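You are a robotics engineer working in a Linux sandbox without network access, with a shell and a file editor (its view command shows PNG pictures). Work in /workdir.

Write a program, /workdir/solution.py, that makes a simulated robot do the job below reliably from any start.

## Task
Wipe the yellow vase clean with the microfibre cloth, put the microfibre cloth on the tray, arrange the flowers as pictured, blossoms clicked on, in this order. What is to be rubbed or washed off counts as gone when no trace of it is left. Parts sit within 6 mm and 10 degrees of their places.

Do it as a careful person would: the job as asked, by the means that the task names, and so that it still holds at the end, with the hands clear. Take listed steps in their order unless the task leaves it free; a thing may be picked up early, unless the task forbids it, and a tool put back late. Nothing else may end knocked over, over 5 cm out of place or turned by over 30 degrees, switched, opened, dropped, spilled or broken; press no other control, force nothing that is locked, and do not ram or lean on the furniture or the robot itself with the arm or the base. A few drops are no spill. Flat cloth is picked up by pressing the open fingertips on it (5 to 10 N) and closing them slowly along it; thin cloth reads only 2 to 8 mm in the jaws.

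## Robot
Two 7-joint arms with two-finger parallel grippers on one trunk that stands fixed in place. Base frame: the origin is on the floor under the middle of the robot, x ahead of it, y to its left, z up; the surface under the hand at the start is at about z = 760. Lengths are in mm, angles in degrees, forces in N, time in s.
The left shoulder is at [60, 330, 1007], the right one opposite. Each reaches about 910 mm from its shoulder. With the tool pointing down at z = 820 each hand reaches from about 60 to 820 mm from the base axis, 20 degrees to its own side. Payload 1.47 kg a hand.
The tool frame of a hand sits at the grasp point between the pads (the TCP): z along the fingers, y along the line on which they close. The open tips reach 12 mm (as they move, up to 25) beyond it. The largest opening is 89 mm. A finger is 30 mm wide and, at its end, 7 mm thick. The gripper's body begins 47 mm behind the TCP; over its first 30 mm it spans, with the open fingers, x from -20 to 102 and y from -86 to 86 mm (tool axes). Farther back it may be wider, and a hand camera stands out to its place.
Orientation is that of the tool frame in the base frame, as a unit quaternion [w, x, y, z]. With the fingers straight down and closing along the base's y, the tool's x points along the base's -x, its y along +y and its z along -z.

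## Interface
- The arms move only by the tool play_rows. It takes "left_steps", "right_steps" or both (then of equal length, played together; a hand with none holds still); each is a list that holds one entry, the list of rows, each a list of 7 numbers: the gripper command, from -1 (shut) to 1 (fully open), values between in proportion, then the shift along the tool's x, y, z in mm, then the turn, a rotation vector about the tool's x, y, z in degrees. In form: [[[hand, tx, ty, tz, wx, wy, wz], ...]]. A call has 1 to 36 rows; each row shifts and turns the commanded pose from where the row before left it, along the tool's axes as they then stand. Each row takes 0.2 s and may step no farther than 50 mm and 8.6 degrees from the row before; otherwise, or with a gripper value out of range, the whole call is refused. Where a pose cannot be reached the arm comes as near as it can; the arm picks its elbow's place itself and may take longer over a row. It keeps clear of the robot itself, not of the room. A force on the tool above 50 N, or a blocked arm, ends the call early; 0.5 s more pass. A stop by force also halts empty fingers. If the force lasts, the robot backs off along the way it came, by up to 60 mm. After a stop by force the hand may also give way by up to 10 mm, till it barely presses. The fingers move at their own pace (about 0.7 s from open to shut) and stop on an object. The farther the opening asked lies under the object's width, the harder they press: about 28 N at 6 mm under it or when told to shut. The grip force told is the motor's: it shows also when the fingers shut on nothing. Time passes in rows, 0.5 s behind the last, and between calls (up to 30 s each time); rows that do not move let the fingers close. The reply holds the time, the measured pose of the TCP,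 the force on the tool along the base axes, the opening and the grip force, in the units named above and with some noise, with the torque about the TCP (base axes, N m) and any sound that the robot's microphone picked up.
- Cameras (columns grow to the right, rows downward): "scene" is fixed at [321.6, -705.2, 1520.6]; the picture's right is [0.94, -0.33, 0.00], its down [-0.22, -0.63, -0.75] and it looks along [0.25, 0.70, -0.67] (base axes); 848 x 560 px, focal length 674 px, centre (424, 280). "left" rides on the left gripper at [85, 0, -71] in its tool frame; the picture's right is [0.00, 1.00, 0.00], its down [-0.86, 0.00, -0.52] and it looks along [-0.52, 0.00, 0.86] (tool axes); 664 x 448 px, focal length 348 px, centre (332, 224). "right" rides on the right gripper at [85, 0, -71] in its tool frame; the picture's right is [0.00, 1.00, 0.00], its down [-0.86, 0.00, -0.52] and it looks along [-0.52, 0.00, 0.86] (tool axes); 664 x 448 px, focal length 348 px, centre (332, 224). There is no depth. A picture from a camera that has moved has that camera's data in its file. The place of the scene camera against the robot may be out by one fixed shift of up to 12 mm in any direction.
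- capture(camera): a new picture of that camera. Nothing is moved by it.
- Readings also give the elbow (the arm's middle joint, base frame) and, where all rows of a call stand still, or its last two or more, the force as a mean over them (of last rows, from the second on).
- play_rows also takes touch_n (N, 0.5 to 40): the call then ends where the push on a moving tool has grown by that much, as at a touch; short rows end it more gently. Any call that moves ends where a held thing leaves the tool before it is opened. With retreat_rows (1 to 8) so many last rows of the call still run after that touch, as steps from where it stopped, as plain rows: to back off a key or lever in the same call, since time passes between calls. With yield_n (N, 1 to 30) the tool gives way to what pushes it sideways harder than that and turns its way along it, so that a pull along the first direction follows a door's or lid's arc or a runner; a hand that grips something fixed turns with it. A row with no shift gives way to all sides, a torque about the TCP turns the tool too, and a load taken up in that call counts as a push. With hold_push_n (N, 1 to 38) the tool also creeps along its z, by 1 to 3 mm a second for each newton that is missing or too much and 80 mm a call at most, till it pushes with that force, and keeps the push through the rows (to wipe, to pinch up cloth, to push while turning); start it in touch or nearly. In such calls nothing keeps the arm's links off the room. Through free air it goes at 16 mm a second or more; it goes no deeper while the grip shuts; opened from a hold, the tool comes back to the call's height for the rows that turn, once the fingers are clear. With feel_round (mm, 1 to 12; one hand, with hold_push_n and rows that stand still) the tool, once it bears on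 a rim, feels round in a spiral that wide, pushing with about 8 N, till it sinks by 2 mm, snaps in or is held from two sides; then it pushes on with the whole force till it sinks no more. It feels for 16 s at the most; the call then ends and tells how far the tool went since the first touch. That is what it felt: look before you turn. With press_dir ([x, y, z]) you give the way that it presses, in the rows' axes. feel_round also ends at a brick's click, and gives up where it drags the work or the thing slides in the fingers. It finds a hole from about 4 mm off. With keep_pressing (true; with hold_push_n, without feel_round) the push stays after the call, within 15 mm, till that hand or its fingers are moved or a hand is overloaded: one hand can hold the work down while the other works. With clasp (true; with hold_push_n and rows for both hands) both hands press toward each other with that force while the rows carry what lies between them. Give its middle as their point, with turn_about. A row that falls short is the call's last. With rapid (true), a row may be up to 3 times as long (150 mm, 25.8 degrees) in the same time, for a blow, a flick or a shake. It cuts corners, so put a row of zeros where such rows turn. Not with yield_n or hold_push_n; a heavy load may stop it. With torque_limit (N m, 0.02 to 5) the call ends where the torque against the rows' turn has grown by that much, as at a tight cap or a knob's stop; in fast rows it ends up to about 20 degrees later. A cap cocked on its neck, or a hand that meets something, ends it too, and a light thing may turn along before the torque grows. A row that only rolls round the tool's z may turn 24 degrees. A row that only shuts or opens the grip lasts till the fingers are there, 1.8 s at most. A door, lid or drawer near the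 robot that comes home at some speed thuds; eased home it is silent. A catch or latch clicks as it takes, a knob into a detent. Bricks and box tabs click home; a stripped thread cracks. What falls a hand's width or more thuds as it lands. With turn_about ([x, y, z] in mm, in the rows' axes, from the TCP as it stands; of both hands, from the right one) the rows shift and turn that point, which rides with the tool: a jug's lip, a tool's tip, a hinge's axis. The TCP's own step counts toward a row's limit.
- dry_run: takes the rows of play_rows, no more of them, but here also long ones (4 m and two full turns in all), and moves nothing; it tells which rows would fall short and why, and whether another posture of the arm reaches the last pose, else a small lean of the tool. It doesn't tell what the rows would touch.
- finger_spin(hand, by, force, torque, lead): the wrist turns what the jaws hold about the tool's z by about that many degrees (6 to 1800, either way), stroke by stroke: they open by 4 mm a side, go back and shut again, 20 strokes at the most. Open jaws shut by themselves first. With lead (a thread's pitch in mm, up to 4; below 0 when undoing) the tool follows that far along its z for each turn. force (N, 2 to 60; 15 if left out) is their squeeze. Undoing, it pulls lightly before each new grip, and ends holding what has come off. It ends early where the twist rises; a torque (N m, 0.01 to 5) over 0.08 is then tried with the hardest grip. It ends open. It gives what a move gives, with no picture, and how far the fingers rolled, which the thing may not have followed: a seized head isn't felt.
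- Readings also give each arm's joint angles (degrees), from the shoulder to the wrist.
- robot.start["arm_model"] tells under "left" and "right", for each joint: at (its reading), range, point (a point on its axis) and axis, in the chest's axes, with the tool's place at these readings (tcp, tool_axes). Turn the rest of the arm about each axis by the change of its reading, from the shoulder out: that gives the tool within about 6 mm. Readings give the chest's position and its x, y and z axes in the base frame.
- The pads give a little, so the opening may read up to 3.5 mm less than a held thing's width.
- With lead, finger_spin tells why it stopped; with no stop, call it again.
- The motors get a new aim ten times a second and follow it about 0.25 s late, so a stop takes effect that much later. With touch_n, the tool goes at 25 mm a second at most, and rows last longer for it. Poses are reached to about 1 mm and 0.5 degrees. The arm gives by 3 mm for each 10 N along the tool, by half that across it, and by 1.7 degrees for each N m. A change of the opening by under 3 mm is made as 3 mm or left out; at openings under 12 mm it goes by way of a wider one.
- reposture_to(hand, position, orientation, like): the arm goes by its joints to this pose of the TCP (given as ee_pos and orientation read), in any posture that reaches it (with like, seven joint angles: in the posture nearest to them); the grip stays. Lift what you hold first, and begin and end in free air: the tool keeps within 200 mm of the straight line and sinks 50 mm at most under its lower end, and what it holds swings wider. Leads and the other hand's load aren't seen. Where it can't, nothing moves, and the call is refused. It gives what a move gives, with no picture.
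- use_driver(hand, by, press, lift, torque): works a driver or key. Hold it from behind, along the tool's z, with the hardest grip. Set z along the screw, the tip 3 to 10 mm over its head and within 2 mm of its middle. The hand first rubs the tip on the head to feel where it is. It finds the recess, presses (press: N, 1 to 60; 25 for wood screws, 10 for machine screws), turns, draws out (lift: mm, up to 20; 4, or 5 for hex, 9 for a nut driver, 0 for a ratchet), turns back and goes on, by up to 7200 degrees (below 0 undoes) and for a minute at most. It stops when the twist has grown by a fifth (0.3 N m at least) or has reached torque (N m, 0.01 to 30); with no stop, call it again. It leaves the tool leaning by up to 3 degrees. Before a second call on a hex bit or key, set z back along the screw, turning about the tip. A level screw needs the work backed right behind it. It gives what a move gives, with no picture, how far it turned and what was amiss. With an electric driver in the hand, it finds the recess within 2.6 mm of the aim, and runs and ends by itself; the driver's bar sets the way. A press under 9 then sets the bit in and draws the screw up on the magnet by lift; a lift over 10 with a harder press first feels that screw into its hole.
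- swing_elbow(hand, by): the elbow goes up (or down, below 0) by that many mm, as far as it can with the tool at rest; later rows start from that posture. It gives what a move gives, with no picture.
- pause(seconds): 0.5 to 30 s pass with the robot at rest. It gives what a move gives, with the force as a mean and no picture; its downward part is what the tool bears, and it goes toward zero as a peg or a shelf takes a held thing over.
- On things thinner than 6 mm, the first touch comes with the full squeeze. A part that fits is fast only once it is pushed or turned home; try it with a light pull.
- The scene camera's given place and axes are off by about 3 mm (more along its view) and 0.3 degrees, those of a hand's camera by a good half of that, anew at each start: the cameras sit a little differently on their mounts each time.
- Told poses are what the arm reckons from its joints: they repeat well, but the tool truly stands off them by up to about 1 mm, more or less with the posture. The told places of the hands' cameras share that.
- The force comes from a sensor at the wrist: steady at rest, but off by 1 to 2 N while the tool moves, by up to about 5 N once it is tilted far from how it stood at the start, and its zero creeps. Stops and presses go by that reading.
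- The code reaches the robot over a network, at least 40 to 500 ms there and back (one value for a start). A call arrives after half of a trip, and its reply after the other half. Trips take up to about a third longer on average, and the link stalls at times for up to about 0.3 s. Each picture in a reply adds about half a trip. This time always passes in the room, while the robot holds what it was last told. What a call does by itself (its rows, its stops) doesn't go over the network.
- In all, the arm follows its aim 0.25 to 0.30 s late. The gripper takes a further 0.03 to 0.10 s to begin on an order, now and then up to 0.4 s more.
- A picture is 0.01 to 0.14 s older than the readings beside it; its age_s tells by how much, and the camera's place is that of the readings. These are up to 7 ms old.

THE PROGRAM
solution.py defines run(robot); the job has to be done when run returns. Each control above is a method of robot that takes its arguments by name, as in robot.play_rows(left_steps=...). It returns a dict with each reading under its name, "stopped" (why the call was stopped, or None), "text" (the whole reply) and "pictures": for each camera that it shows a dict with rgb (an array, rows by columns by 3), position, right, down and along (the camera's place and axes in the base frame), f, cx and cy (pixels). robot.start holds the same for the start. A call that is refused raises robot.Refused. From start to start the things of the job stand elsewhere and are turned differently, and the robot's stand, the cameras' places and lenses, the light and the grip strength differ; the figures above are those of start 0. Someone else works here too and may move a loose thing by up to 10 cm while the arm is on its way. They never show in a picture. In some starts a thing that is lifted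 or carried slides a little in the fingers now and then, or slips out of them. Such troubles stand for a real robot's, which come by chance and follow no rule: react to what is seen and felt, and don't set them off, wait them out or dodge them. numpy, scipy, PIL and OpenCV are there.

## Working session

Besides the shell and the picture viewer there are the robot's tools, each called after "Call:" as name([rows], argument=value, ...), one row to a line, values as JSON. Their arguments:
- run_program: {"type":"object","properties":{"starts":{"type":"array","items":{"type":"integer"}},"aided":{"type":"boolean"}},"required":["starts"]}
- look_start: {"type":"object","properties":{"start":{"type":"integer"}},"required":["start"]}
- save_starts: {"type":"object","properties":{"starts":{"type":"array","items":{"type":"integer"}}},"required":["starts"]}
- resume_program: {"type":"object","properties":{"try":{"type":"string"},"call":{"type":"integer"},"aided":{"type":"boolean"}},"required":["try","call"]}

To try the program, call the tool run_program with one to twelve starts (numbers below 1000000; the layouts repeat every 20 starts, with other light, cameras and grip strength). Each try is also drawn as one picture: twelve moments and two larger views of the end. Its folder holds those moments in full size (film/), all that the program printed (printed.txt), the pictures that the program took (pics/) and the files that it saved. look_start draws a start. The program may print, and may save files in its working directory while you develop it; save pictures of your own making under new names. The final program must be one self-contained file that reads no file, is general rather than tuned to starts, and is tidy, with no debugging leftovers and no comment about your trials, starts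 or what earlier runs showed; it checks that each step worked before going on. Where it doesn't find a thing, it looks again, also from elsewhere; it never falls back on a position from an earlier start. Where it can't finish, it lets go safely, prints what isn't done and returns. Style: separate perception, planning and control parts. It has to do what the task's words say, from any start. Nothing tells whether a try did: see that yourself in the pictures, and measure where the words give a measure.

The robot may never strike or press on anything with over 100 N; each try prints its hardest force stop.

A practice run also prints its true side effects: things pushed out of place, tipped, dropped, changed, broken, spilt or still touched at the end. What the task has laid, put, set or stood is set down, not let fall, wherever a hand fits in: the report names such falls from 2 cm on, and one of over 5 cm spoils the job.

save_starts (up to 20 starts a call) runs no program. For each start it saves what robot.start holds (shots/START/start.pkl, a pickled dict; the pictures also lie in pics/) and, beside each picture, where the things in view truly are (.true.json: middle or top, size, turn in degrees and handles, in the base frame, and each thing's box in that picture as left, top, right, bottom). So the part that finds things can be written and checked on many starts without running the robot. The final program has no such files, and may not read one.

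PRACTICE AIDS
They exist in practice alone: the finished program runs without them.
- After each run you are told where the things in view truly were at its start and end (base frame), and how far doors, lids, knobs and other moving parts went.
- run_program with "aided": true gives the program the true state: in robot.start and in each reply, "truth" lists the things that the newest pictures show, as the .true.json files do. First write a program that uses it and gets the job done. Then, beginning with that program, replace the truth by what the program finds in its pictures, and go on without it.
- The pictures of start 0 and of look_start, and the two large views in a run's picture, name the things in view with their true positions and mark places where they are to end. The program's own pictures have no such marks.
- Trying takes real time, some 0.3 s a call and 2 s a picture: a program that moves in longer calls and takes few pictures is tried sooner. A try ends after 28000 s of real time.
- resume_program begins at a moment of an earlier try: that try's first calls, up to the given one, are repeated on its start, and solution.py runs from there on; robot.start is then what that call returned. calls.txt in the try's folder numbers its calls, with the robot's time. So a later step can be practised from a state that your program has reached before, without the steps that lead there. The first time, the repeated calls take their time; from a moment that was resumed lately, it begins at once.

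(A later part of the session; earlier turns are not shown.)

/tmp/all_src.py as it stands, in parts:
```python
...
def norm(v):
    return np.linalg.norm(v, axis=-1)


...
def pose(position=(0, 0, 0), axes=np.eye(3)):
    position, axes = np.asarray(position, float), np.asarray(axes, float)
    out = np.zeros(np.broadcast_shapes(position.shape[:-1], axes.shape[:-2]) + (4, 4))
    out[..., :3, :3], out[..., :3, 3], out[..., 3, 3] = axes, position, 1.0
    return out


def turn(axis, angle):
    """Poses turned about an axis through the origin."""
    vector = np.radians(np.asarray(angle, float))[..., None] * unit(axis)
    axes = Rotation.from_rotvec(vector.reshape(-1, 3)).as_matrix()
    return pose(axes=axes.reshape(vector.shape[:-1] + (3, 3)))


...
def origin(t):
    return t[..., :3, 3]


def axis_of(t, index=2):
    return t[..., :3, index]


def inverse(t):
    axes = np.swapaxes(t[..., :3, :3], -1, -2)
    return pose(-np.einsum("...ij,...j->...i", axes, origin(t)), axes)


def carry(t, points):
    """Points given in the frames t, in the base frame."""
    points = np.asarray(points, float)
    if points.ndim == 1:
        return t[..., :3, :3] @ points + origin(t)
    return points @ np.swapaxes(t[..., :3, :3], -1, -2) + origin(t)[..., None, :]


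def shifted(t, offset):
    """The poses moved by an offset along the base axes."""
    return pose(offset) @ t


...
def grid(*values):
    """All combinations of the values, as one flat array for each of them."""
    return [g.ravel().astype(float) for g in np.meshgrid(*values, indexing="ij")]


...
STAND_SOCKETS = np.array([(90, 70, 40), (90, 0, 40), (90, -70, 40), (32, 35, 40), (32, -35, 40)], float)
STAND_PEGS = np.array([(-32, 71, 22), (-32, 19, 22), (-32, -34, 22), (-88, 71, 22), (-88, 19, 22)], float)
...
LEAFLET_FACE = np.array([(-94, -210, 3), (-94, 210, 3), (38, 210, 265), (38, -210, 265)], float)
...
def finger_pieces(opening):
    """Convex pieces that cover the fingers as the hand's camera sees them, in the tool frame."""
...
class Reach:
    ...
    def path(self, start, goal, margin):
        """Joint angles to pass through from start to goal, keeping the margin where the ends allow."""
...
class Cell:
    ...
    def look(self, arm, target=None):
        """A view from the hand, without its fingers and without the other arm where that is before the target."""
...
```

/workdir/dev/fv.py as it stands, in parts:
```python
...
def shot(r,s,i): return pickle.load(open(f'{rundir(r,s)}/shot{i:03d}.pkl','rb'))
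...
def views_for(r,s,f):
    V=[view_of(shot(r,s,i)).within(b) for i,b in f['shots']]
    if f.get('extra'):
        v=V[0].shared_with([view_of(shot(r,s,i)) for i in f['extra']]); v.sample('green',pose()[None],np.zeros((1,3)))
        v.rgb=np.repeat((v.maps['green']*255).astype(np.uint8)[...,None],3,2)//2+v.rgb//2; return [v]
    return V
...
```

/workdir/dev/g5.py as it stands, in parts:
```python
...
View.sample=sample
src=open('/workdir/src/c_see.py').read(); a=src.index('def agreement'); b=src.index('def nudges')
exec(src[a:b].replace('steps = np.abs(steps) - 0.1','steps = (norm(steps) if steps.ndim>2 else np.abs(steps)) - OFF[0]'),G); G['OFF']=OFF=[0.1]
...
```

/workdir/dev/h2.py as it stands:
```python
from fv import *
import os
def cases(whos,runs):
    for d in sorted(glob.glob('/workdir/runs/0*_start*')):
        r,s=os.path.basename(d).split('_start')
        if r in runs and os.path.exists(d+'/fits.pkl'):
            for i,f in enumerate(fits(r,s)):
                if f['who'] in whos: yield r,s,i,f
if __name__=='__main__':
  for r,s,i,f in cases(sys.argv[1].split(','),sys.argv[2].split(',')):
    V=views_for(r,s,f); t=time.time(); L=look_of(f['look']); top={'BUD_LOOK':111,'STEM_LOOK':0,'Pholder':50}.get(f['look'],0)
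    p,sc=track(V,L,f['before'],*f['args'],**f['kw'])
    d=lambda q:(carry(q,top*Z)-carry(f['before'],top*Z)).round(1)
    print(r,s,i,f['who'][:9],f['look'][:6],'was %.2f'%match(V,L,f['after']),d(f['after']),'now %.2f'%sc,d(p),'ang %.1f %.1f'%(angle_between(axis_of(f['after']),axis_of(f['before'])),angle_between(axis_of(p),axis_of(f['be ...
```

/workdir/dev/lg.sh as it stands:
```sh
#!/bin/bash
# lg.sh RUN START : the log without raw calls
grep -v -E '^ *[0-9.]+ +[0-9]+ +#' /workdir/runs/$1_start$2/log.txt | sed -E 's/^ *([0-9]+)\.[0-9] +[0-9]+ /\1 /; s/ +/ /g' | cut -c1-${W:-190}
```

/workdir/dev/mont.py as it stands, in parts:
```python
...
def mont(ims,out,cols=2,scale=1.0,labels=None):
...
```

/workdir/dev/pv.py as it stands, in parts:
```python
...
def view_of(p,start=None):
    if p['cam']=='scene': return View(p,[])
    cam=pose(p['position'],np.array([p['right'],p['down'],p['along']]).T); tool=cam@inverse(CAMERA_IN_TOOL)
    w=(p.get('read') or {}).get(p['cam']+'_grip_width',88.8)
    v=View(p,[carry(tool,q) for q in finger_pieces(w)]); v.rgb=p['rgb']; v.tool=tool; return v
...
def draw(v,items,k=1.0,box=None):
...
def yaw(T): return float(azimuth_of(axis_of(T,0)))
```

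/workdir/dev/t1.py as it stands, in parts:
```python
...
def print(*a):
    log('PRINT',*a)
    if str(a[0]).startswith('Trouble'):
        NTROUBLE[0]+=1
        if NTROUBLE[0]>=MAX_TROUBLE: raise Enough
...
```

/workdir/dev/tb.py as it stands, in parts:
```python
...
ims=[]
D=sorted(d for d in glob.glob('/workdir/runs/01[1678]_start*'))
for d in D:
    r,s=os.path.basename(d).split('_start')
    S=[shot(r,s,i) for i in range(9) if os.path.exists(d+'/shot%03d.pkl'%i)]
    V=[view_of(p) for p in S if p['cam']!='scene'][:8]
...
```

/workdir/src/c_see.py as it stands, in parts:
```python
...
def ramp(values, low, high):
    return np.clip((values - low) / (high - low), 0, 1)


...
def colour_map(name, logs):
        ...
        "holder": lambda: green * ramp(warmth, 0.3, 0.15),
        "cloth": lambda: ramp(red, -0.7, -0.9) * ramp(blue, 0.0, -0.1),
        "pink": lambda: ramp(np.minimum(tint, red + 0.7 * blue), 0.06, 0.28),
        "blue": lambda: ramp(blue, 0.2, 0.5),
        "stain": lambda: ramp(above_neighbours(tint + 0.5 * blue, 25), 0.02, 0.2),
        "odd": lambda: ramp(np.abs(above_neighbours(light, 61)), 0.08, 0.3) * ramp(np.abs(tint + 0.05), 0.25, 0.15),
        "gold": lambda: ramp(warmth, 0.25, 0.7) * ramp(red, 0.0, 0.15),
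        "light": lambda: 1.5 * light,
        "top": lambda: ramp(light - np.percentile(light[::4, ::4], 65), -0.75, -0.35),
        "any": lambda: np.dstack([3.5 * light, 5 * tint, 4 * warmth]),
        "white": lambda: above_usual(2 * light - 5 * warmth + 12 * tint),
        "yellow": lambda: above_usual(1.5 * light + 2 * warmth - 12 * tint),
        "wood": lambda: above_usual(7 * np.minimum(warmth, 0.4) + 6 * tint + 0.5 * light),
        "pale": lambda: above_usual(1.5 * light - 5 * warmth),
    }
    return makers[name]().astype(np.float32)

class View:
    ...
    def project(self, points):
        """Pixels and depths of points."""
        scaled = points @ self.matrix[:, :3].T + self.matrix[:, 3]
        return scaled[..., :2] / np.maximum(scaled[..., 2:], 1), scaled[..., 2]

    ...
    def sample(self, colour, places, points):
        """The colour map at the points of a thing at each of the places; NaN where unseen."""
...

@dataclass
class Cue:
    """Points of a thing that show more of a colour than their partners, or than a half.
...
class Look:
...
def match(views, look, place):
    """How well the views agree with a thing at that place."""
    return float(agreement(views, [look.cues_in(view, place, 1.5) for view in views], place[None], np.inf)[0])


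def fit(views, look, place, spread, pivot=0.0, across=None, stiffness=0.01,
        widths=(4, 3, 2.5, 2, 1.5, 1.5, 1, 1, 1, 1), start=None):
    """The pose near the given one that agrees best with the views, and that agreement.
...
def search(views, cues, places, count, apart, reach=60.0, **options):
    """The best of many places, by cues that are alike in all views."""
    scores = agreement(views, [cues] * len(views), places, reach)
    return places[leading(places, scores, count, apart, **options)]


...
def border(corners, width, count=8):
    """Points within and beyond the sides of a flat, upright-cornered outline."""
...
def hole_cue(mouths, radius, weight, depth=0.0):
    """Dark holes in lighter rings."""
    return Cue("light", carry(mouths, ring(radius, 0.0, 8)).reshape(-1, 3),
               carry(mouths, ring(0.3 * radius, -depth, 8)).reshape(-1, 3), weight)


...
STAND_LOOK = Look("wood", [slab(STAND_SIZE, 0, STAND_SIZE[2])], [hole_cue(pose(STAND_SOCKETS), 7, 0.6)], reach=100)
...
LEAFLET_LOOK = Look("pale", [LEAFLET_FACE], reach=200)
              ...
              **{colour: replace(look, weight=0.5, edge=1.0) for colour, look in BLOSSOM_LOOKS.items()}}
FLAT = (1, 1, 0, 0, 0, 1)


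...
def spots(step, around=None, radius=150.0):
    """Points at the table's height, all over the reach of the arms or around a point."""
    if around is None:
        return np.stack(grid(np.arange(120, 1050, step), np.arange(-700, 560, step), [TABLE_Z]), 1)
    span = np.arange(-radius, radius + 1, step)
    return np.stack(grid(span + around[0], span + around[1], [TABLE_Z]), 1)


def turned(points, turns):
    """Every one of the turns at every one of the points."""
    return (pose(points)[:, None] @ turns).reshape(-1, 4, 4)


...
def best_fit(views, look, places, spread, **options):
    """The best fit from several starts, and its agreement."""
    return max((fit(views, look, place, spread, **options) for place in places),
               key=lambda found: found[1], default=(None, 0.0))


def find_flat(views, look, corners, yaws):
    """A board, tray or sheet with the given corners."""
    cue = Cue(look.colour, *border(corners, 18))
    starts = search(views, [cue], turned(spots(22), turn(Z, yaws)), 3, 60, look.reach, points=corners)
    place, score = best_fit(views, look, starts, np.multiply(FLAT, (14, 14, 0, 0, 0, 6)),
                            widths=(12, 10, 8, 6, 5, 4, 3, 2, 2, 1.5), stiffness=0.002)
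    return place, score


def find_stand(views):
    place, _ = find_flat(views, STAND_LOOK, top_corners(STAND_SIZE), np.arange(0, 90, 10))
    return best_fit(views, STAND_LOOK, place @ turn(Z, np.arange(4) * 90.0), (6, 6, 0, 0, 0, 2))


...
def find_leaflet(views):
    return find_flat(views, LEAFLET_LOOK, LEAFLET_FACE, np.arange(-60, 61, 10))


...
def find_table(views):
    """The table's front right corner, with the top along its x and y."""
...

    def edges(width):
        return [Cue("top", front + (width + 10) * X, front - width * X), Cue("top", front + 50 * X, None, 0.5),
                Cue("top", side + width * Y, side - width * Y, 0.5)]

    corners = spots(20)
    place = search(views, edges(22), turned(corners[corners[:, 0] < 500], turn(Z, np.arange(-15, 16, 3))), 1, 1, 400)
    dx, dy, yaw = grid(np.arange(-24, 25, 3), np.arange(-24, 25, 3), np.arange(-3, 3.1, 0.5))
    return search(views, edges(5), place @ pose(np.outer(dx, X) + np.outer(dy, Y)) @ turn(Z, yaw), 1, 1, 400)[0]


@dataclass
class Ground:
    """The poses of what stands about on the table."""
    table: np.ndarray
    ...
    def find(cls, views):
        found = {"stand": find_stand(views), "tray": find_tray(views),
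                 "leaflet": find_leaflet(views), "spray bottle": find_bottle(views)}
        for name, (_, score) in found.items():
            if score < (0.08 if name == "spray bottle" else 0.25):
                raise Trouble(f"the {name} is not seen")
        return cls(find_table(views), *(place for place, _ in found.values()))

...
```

View /workdir/v/m.png

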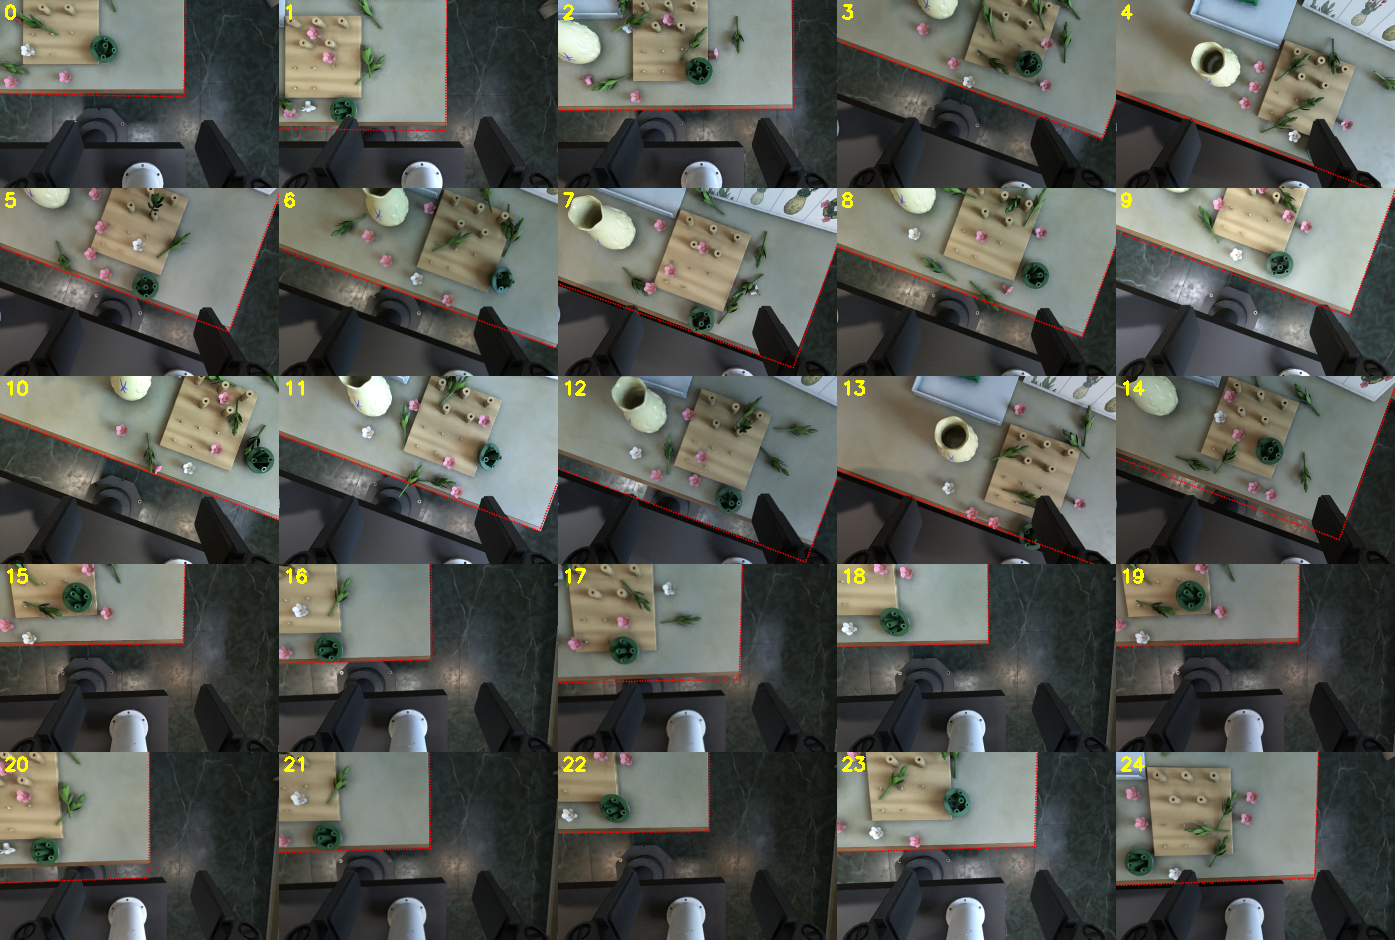

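```bash
cd /workdir; python - <<'EOF'
p='/workdir/src/c_see.py'; s=open(p).read()
s=s.replace('''        return [Cue("top", front + (width + 10) * X, front - width * X), Cue("top", front + 50 * X, None, 0.5),
                Cue("top", side + width * Y, side - width * Y, 0.5)]''','''        return [Cue("top", front + width * X, front - width * X), Cue("top", side + width * Y, side - width * Y, 0.5),
                *(Cue("top", front + inside * X) for inside in (15, 30, 45))]''')
s=s.replace('''"top": lambda: ramp(light - np.percentile(light[::4, ::4], 65), -0.75, -0.35),''','''"top": lambda: plain * ramp(light - np.percentile(light[::4, ::4], 65), -0.7, -0.3),''')
open(p,'w').write(s)
EOF
cd dev; cat > tb2.py <<'EOF'
from fv import *
import os
D=sorted(d for d in glob.glob('/workdir/runs/01[1678]_start*')); out=[]
for d in D:
    r,s=os.path.basename(d).split('_start')
    S=[shot(r,s,i) for i in range(9) if os.path.exists(d+'/shot%03d.pkl'%i)]
    V=[view_of(p) for p in S if p['cam']!='scene'][:8]
    T=find_table(V); out.append('%s:%d,%d,%.0f'%(s,*origin(T)[:2],yaw(T)))
print(' '.join(out))
V=[view_of(shot('018',57,i)) for i in range(16)]
L,sc=find_leaflet(V[8:]); print(origin(L),sc,match(V[:8],LEAFLET_LOOK,L),fit(V[:8],LEAFLET_LOOK,L,(5,5,0,0,0,2))[1])
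ims=[]
for v in (V[2],V[5],V[6]):
    v.sample('pale',pose()[None],np.zeros((1,3)))
    ims+=[draw(v,[(LEAFLET_LOOK,L)]),np.repeat((np.clip(v.maps['pale'],0,2.5)*100).astype(np.uint8)[...,None],3,2)]
mont(ims[::2]+ims[1::2],'/workdir/v/m.png',3,0.7)
EOF
python tb2.py
```

```text
1:334,-452,0 2:293,-385,-5 3:285,-605,0 20:331,-503,-0 24:309,-572,-10 25:376,-411,2 26:288,-554,0 29:495,-477,0 30:280,-434,-7 31:337,-400,0 32:337,-611,0 33:350,-517,3 34:358,-497,-2 35:407,-604,15 39:498,-423,12 100:337,-508,0 105:351,-396,-2 107:231,-500,-0 111:334,-403,0 120:338,-506,1 122:299,-391,-3 125:351,-399,-2 131:334,-400,0 46:285,-555,0 57:486,-577,-1
[ 703.77274503 -311.48976178  760.        ] 0.39484924103784436 0.3072944237098769 0.3301648890670831
```

View /workdir/v/m.png

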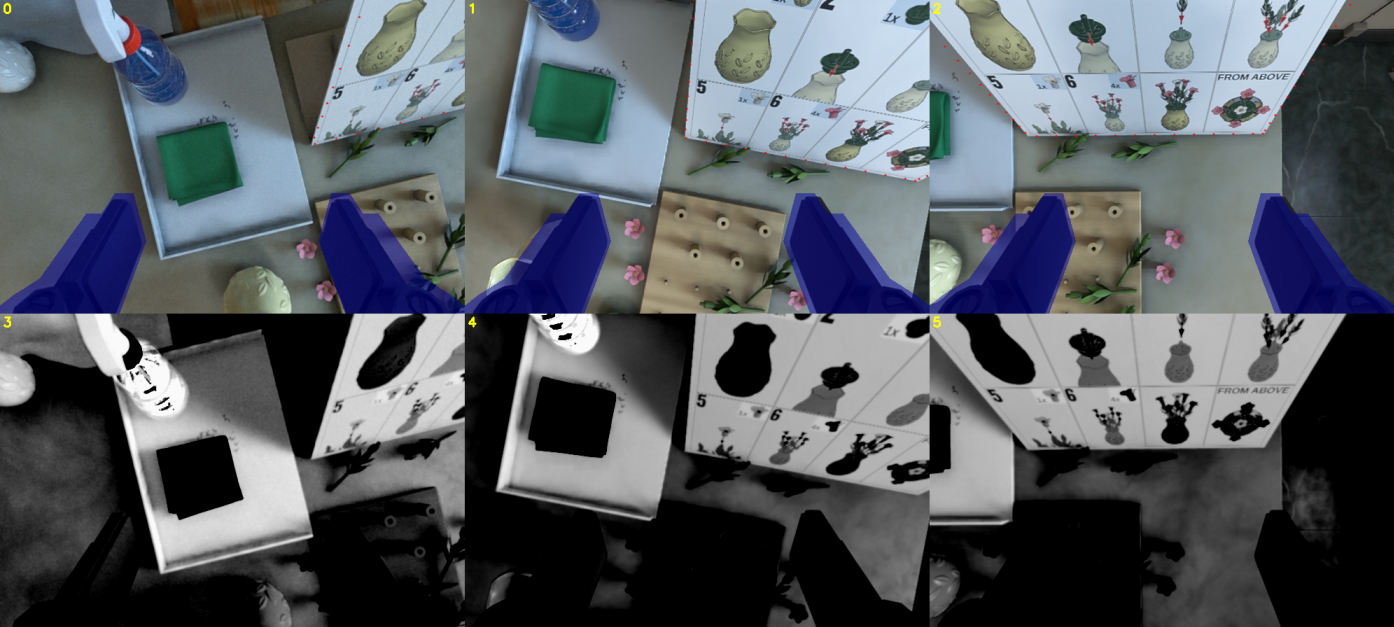

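```bash
cd /workdir; python - <<'EOF'
p='/workdir/src/c_see.py'; s=open(p).read()
s=s.replace('''        return [Cue("top", front + width * X, front - width * X), Cue("top", side + width * Y, side - width * Y, 0.5),
                *(Cue("top", front + inside * X) for inside in (15, 30, 45))]''','''        return [Cue("top", front + (width + 10) * X, front - width * X),
                Cue("top", side + width * Y, side - width * Y, 0.5),
                Cue("brown", np.vstack([front + 4 * X] * 2), np.vstack([front + 18 * X, front - 10 * X]), 2.0)]''')
s=s.replace('''"top": lambda: plain * ramp(light - np.percentile(light[::4, ::4], 65), -0.7, -0.3),''','''"top": lambda: ramp(light - np.percentile(light[::4, ::4], 65), -0.75, -0.35),
        "brown": lambda: 5 * np.minimum(red, 0.4),''')
old=s[s.index('    def edges(width):'):s.index('@dataclass\nclass Ground')]
new='''    def edges(width):
        return [Cue("top", front + (width + 10) * X, front - width * X),
                Cue("top", side + width * Y, side - width * Y, 0.5)]

    corners = spots(20)
    place = search(views, edges(22), turned(corners[corners[:, 0] < 500], turn(Z, np.arange(-15, 16, 3))), 1, 1, 400)
    band = Cue("brown", np.vstack([front + 4 * X] * 2), np.vstack([front + 18 * X, front - 10 * X]), 2.0)
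    dx, dy, yaw = grid(np.arange(-24, 91, 3), np.arange(-24, 25, 6), np.arange(-4, 4.1, 0.5))
    places = place @ pose(np.outer(dx, X) + np.outer(dy, Y)) @ turn(Z, yaw)
    return search(views, [*edges(5), band], places, 1, 1, 400)[0]


'''
s=s.replace(old,new)
s=s.replace('''    cue = Cue(look.colour, *border(corners, 18))
    starts = search(views, [cue], turned(spots(22), turn(Z, yaws)), 3, 60, look.reach, points=corners)
    place, score = best_fit(views, look, starts, np.multiply(FLAT, (14, 14, 0, 0, 0, 6)),
                            widths=(12, 10, 8, 6, 5, 4, 3, 2, 2, 1.5), stiffness=0.002)
    return place, score
''','''    cue = Cue(look.colour, *border(corners, 18))
    starts = search(views, [cue], turned(spots(22), turn(Z, yaws)), 8, 60, look.reach, points=corners)
    return best_fit(views, look, starts, (14, 14, 0, 0, 0, 6), widths=(12, 10, 8, 6, 5, 4, 3, 2, 2, 1.5),
                    stiffness=0.002)
''')
s=s.replace("FLAT = (1, 1, 0, 0, 0, 1)\n","")
s=s.replace('''    return find_flat(views, LEAFLET_LOOK, LEAFLET_FACE, np.arange(-60, 61, 10))''','''    return find_flat(views, LEAFLET_LOOK, LEAFLET_FACE, np.arange(-45, 46, 5))''')
open(p,'w').write(s)
EOF
cd dev; cat > tb2.py <<'EOF'
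from fv import *
import os
D=sorted(d for d in glob.glob('/workdir/runs/01[1678]_start*')); out=[]
for d in D:
    r,s=os.path.basename(d).split('_start')
    S=[shot(r,s,i) for i in range(9) if os.path.exists(d+'/shot%03d.pkl'%i)]
    V=[view_of(p) for p in S if p['cam']!='scene'][:8]
    T=find_table(V); L,sc=find_leaflet(V); out.append('%s:%d,%d,%.0f L%.2f %s'%(s,*origin(T)[:2],yaw(T),sc,carry(inverse(T),origin(L))[:2].round().astype(int)))
print(' | '.join(out))
EOF
python tb2.py
```

```text
1:182,-562,0 L0.43 [682 354] | 2:234,-405,0 L0.31 [490 230] | 3:285,-608,0 L0.38 [511 244] | 20:334,-506,0 L0.37 [507 245] | 24:180,-601,0 L0.36 [520 245] | 25:284,-408,0 L0.36 [525 243] | 26:288,-558,0 L0.39 [500 238] | 29:185,-460,0 L0.32 [503 237] | 30:285,-454,0 L0.43 [524 252] | 31:337,-402,0 L0.41 [509 241] | 32:334,-608,0 L0.42 [505 241] | 33:288,-512,0 L0.35 [518 269] | 34:235,-500,0 L0.39 [527 236] | 35:182,-602,-0 L0.34 [529 257] | 39:235,-406,0 L0.38 [517 248] | 100:331,-500,-1 L0.45 [507 246] | 105:284,-408,0 L0.43 [522 242] | 107:238,-500,0 L0.33 [506 235] | 111:188,-612,0 L0.50 [659 445] | 120:182,-622,0 L0.38 [661 366] | 122:232,-399,-1 L0.32 [487 227] | 125:284,-406,0 L0.47 [521 241] | 131:338,-406,0 L0.40 [507 244] | 46:287,-628,0 L0.37 [500 307] | 57:182,-558,0 L0.33 [521 246]
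```

```bash
cd /workdir; python - <<'EOF'
p='/workdir/src/c_see.py'; s=open(p).read()
s=s.replace('''        return [Cue("top", front + (width + 10) * X, front - width * X),
                Cue("top", side + width * Y, side - width * Y, 0.5)]''','''        return [Cue("top", front + (width + 10) * X, front - width * X), Cue("top", front + 50 * X, None, 0.5),
                Cue("top", side + width * Y, side - width * Y, 0.5)]''')
s=s.replace("np.arange(-24, 91, 3), np.arange(-24, 25, 6), np.arange(-4, 4.1, 0.5))","np.arange(-24, 121, 3), np.arange(-24, 25, 6), np.arange(-4, 4.1, 0.5))")
open(p,'w').write(s)
EOF
cd dev; python tb2.py
```

```text
1:335,-453,0 L0.43 [525 252] | 2:234,-405,0 L0.31 [490 230] | 3:285,-608,0 L0.38 [511 244] | 20:334,-506,0 L0.37 [507 245] | 24:180,-601,0 L0.36 [520 245] | 25:285,-406,0 L0.36 [524 241] | 26:288,-552,0 L0.39 [500 232] | 29:185,-460,0 L0.32 [503 237] | 30:285,-454,0 L0.43 [524 252] | 31:338,-406,0 L0.41 [508 245] | 32:331,-608,-0 L0.42 [506 246] | 33:288,-512,0 L0.35 [518 269] | 34:235,-500,0 L0.39 [527 236] | 35:182,-602,-0 L0.34 [529 257] | 39:236,-402,-0 L0.38 [517 243] | 100:337,-506,0 L0.45 [504 246] | 105:285,-408,0 L0.43 [521 242] | 107:238,-500,0 L0.33 [506 235] | 111:335,-408,0 L0.50 [508 247] | 120:335,-503,-0 L0.38 [508 248] | 122:232,-399,-1 L0.32 [487 227] | 125:288,-406,0 L0.47 [519 236] | 131:338,-406,0 L0.40 [507 244] | 46:285,-552,0 L0.37 [502 231] | 57:182,-558,0 L0.33 [521 246]
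```

```bash
cd /workdir; sed -i 's/if score < (0.08 if name == "spray bottle" else 0.25):/if score < (0.08 if name == "spray bottle" else 0.2):/' src/c_see.py; cd dev; cat > q1.py <<'EOF'
from fv import *
r,s='018',131
V=[view_of(shot(r,s,i)) for i in range(8)]; st=find_stand(V)[0]; print(origin(st),yaw(st))
print(carry(st,STAND_SOCKETS).round(),carry(st,STAND_PEGS).round())
v=view_of(shot(r,s,177)); tool=shifted(v.tool,(0,0,808.1-origin(v.tool)[2]))
im=v.rgb.copy()
for w in (43,):
  for P in finger_pieces(w)[0::3]:
    for p in carry(tool,P): cv2.circle(im,tuple(v.project(p)[0].round().astype(int).tolist()),2,(255,0,0),-1)
for p in np.vstack([carry(st,STAND_SOCKETS),carry(st,STAND_PEGS)]): cv2.circle(im,tuple(v.project(p)[0].round().astype(int).tolist()),2,(0,0,255),-1)
print(axis_of(tool,1))
v2=view_of(shot(r,s,180))
mont([cv2.resize(im[60:330,170:500],None,fx=2.2,fy=2.2),cv2.resize(v2.rgb[100:370,334:664],None,fx=2.2,fy=2.2)],'/workdir/v/m.png',2,1.0)
for i in (0,100,101,177,180): print(i,[ (t['centre'],t['yaw']) for t in shot(r,s,i)['truth'] if 'stand' in t['name']])
EOF
python q1.py
```

```text
[541.25103809 -41.21964345 760.        ] -0.059497910178954845
[[ 631.   29.  800.]
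 [ 631.  -41.  800.]
 [ 631. -111.  800.]
 [ 573.   -6.  800.]
 [ 573.  -76.  800.]] [[509.  30. 782.]
 [509. -22. 782.]
 [509. -75. 782.]
 [453.  30. 782.]
 [453. -22. 782.]]
[-9.639e-01  2.664e-01  8.000e-04]
0 []
100 [([540.0, -40.0, 780.0], -90.0)]
101 [([540.0, -36.0, 780.0], -89.0)]
177 [([540.0, -36.0, 780.0], -89.0)]
180 [([545.0, -48.0, 780.0], -84.0)]
```

View /workdir/v/m.png

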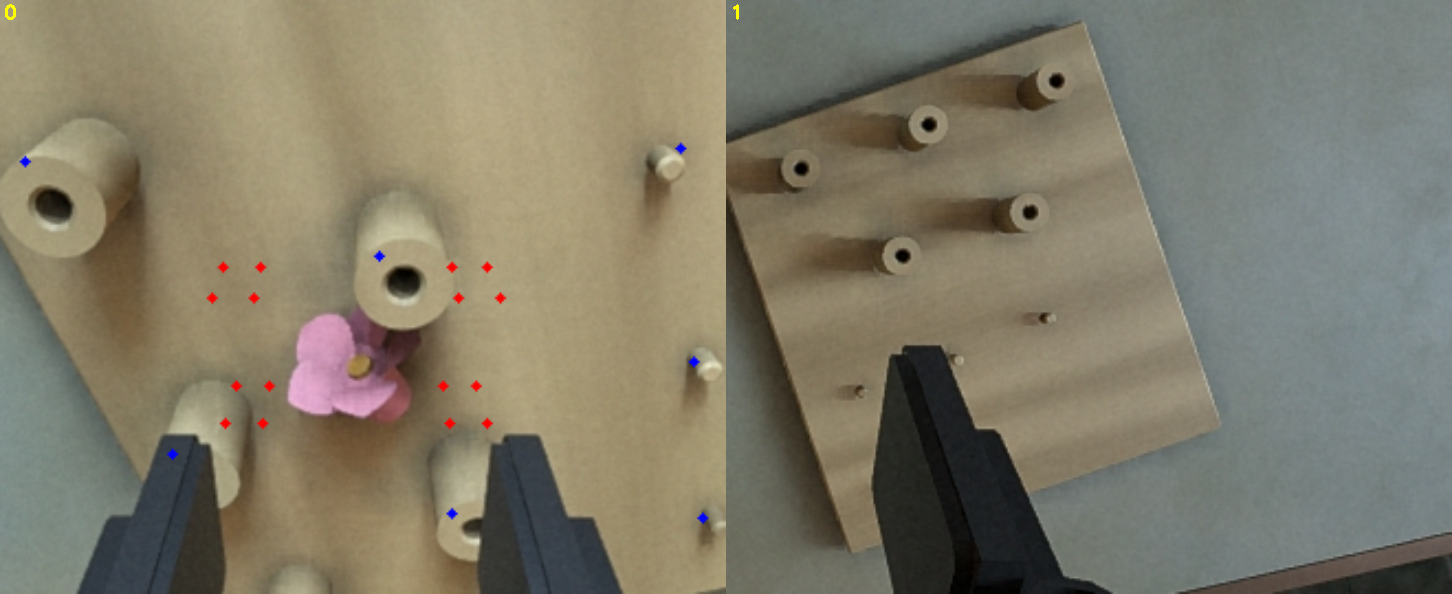

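```bash
cd /workdir/dev; W=140 ./lg.sh 018 125 | awk '$1>=408 && $1<503' | grep -E "pick ->|reloc"; python fv.py 018 125 19l,20l,21,23l 110 1.6
```

```text
408 pick -> l bud30 c2.2 [644, 85, 796] t58 a20
428 relocate -> fit19 sprig 0.40 [628. 23. 775.] err [-2.5 -0.7 1.5] tilt 78/79
428 pick -> r leaves52 c5.6 [633, 30, 795] t15 a89
428 pick -> r leaves52 c5.6 [633, 30, 795] t15 a89
445 relocate -> fit20 sprig 0.57 [628. 23. 774.] err [-1.8 -0.7 0.5] tilt 79/79
445 pick -> l bud30 c2.3 [646, 86, 794] t59 a20
445 pick -> l bud30 c2.3 [646, 86, 794] t59 a20
459 relocate -> fit21 sprig 0.42 [631. 44. 782.] err [ 0.8 19.7 9.4] tilt 128/79
459 pick -> r stem22 c2.7 [631, 66, 819] t15 a114
459 pick -> r stem22 c2.7 [631, 66, 819] t15 a114
478 relocate -> fit22 sprig 0.59 [628. 23. 772.] err [-2. -1.2 -0.6] tilt 80/79
478 pick -> l bud30 c2.6 [646, 86, 791] t60 a20
478 pick -> l bud30 c2.6 [646, 86, 791] t60 a20
494 relocate -> fit23 sprig 0.39 [627. 24. 774.] err [-2.6 -0.3 1.5] tilt 78/79
494 pick -> l bud30 c2.1 [645, 87, 796] t58 a20
```

View /workdir/v/m.png

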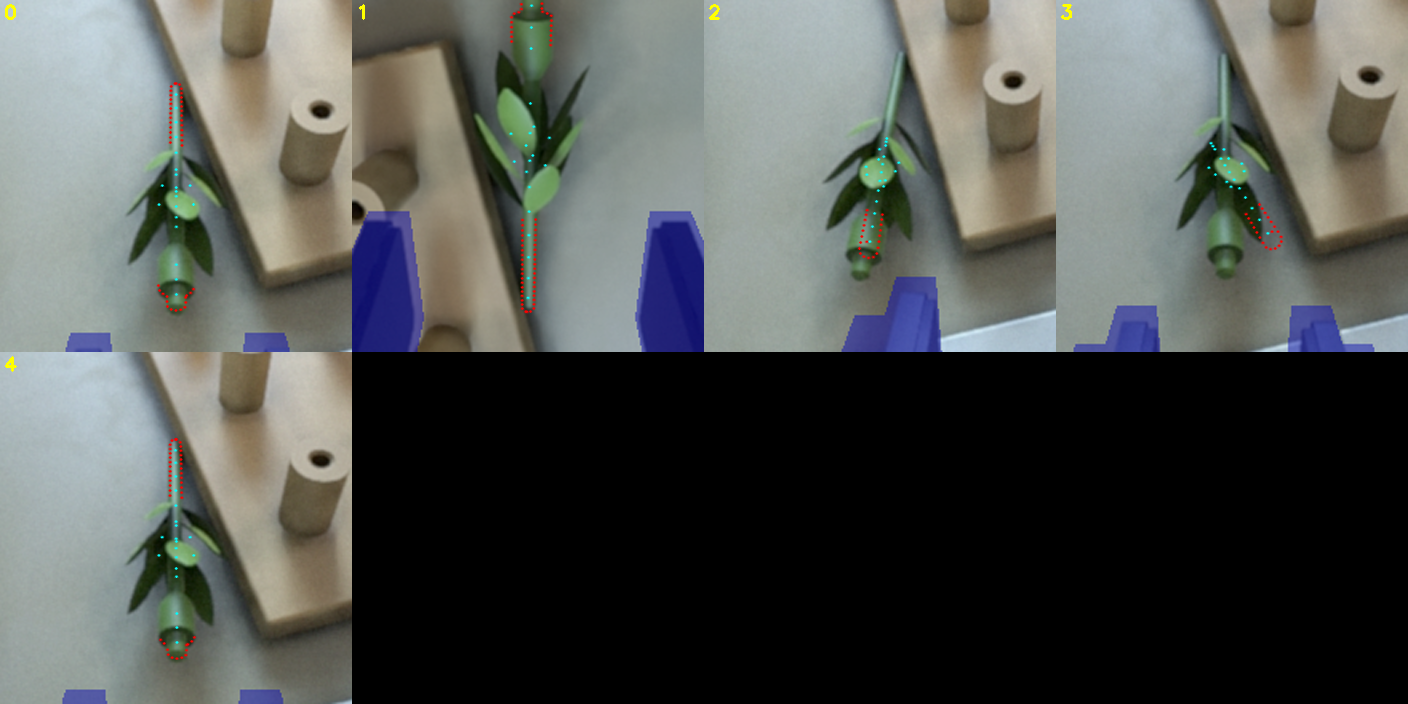

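```bash
cd /workdir/dev; cat > q2.py <<'EOF'
from h2 import *
np.set_printoptions(suppress=True,precision=1)
L2=replace(STAND_LOOK,cues=[hole_cue(pose(STAND_SOCKETS), 7, 1.0)],edge=0.5)
last=None
for r,s,i,f in cases(['relocate'],['018']):
    if s!=last: st=find_stand([view_of(shot(r,s,i)) for i in range(8)])[0]; last=s; print(s)
    V=views_for(r,s,f); T=[t for t in shot(r,s,f['shots'][-1][0])['truth'] if 'stand' in t['name']]
    if not T or norm(origin(f['before'])-origin(st))>190: continue
    p=origin(f['before'])*(1,1,0)+760*Z
    tr=pose((*T[0]['centre'][:2],760))@turn(Z,T[0]['yaw']+90)
    e=lambda P:(carry(P@inverse(tr),p)-p)[:2]
    print(i,e(st),*['%.2f %s'%(o[1],e(o[0])) for o in (fit(V,L,st,(4,4,0,0,0,1.5)) for L in (STAND_LOOK,L2))],end=' || ')
EOF
python q2.py
```

```text
120
0 [-1.1  1.7] 0.22 [0.4 3.2] 0.22 [0.5 3. ] || 10 [-0.8  1.8] 0.35 [-0.1  3.1] 0.34 [-0.2  3.1] || 16 [-1.1  2. ] 0.65 [0.4 3.1] 0.65 [0.3 2.9] || 22 [-1.6  1.7] 0.39 [-0.9  1.8] 0.40 [-1.4  1.1] || 26 [-1.5  1.8] 0.63 [-1.9 -1.5] 0.63 [-2.  -1.6] || 122
0 [-1.8 -0.4] 0.47 [-2.6 -0.3] 0.47 [-3.  -0.2] || 4 [-2.5 -2.1] 0.47 [-1.4 -1.6] 0.46 [-1.3 -1.5] || 18 [-2.4 -1. ] 0.39 [-2.5  0.6] 0.35 [-2.5  0.7] || 19 [-2.4 -1. ] 0.19 [-3.5  0.8] 0.18 [-3.9  1.1] || 27 [-2.  -0.9] 0.28 [ 4.8 -2.9] 0.23 [ 4.7 -2.6] || 28 [-2.  -0.9] 0.55 [-2.5 -0.6] 0.50 [-2.5 -0.6] || 125
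0 [-2.4  0.6] 0.31 [-2.3 -1.7] 0.29 [-2.2 -1.8] || 4 [-2.  -0.5] 0.70 [-2.6 -2. ] 0.72 [-2.7 -2.1] || 5 [-2.1 -0.6] 0.73 [ 0.4 -3.2] 0.70 [ 0.3 -3.3] || 16 [-2.4  0.1] 0.40 [-1.9  0.1] 0.39 [-1.9  0.2] || 19 [-1.9 -1.1] 0.69 [-0.7 -0.8] 0.67 [-0.8 -0.7] || 20 [-1.9 -1.1] 0.64 [-0.5 -0.1] 0.65 [-0.4 -0.1] || 22 [-1.9 -1.1] 0.65 [-0.4 -0.7] 0.65 [-0.4 -0.7] || 23 [-1.9 -1.1] 0.65 [-0.6 -0.8] 0.63 [-0.7 -0.7] || 131
0 [ 1.1 -1.1] 0.54 [ 1.3 -1.7] 0.54 [ 1.4 -1.8] || 4 [ 1.4 -1.3] 0.57 [-0.4  4. ] 0.59 [-0.5  3.6] || 5 [ 1.2 -1.3] 0.54 [-0.9  1.8] 0.55 [-1.   1.9] || 10 [ 1.3 -1.1] 0.27 [-0.9 -1.1] 0.27 [-0.8  1.6] || 15 [ 1.3 -1.4] 0.66 [-1.   1.3] 0.65 [-1.   1.3] || 20 [ 1.3 -1.4] 0.58 [ 0.3 -3.2] 0.61 [ 0.3 -3.1] || 28 [ 1.4 -1.3] 0.56 [ 1.1 -0.7] 0.57 [ 1.6 -0.7] || 29 [ 1.4 -1.3] 0.67 [ 1.8 -0.2] 0.68 [ 2.  -0.2] || 35 [ 1.4 -2.4] 0.05 [ 3.2 -0.2] 0.05 [ 3.2 -0.3] || 39 [-0.3 -5. ] 0.53 [ 2.  -0.2] 0.53 [ 2.  -0.4] || 43 [ 3.2 -4.4] 0.15 [ 2.6 -2.6] 0.13 [ 2.4 -2.8] || 47 [-1.5 -4.9] 0.54 [-2.4 -1.2] 0.49 [-2.4 -1.1] || 51 [ 1.3 -6. ] 0.64 [ 0.9 -2.6] 0.66 [ 1.  -2.8] || 52 [ 1.3 -6. ] 0.56 [-3.8 -2.5] 0.55 [-3.3 -3.8] || 53 [ 1.4 -6. ] 0.51 [-2.1 -1.2] 0.51 [-2.2 -1.3] || 
```

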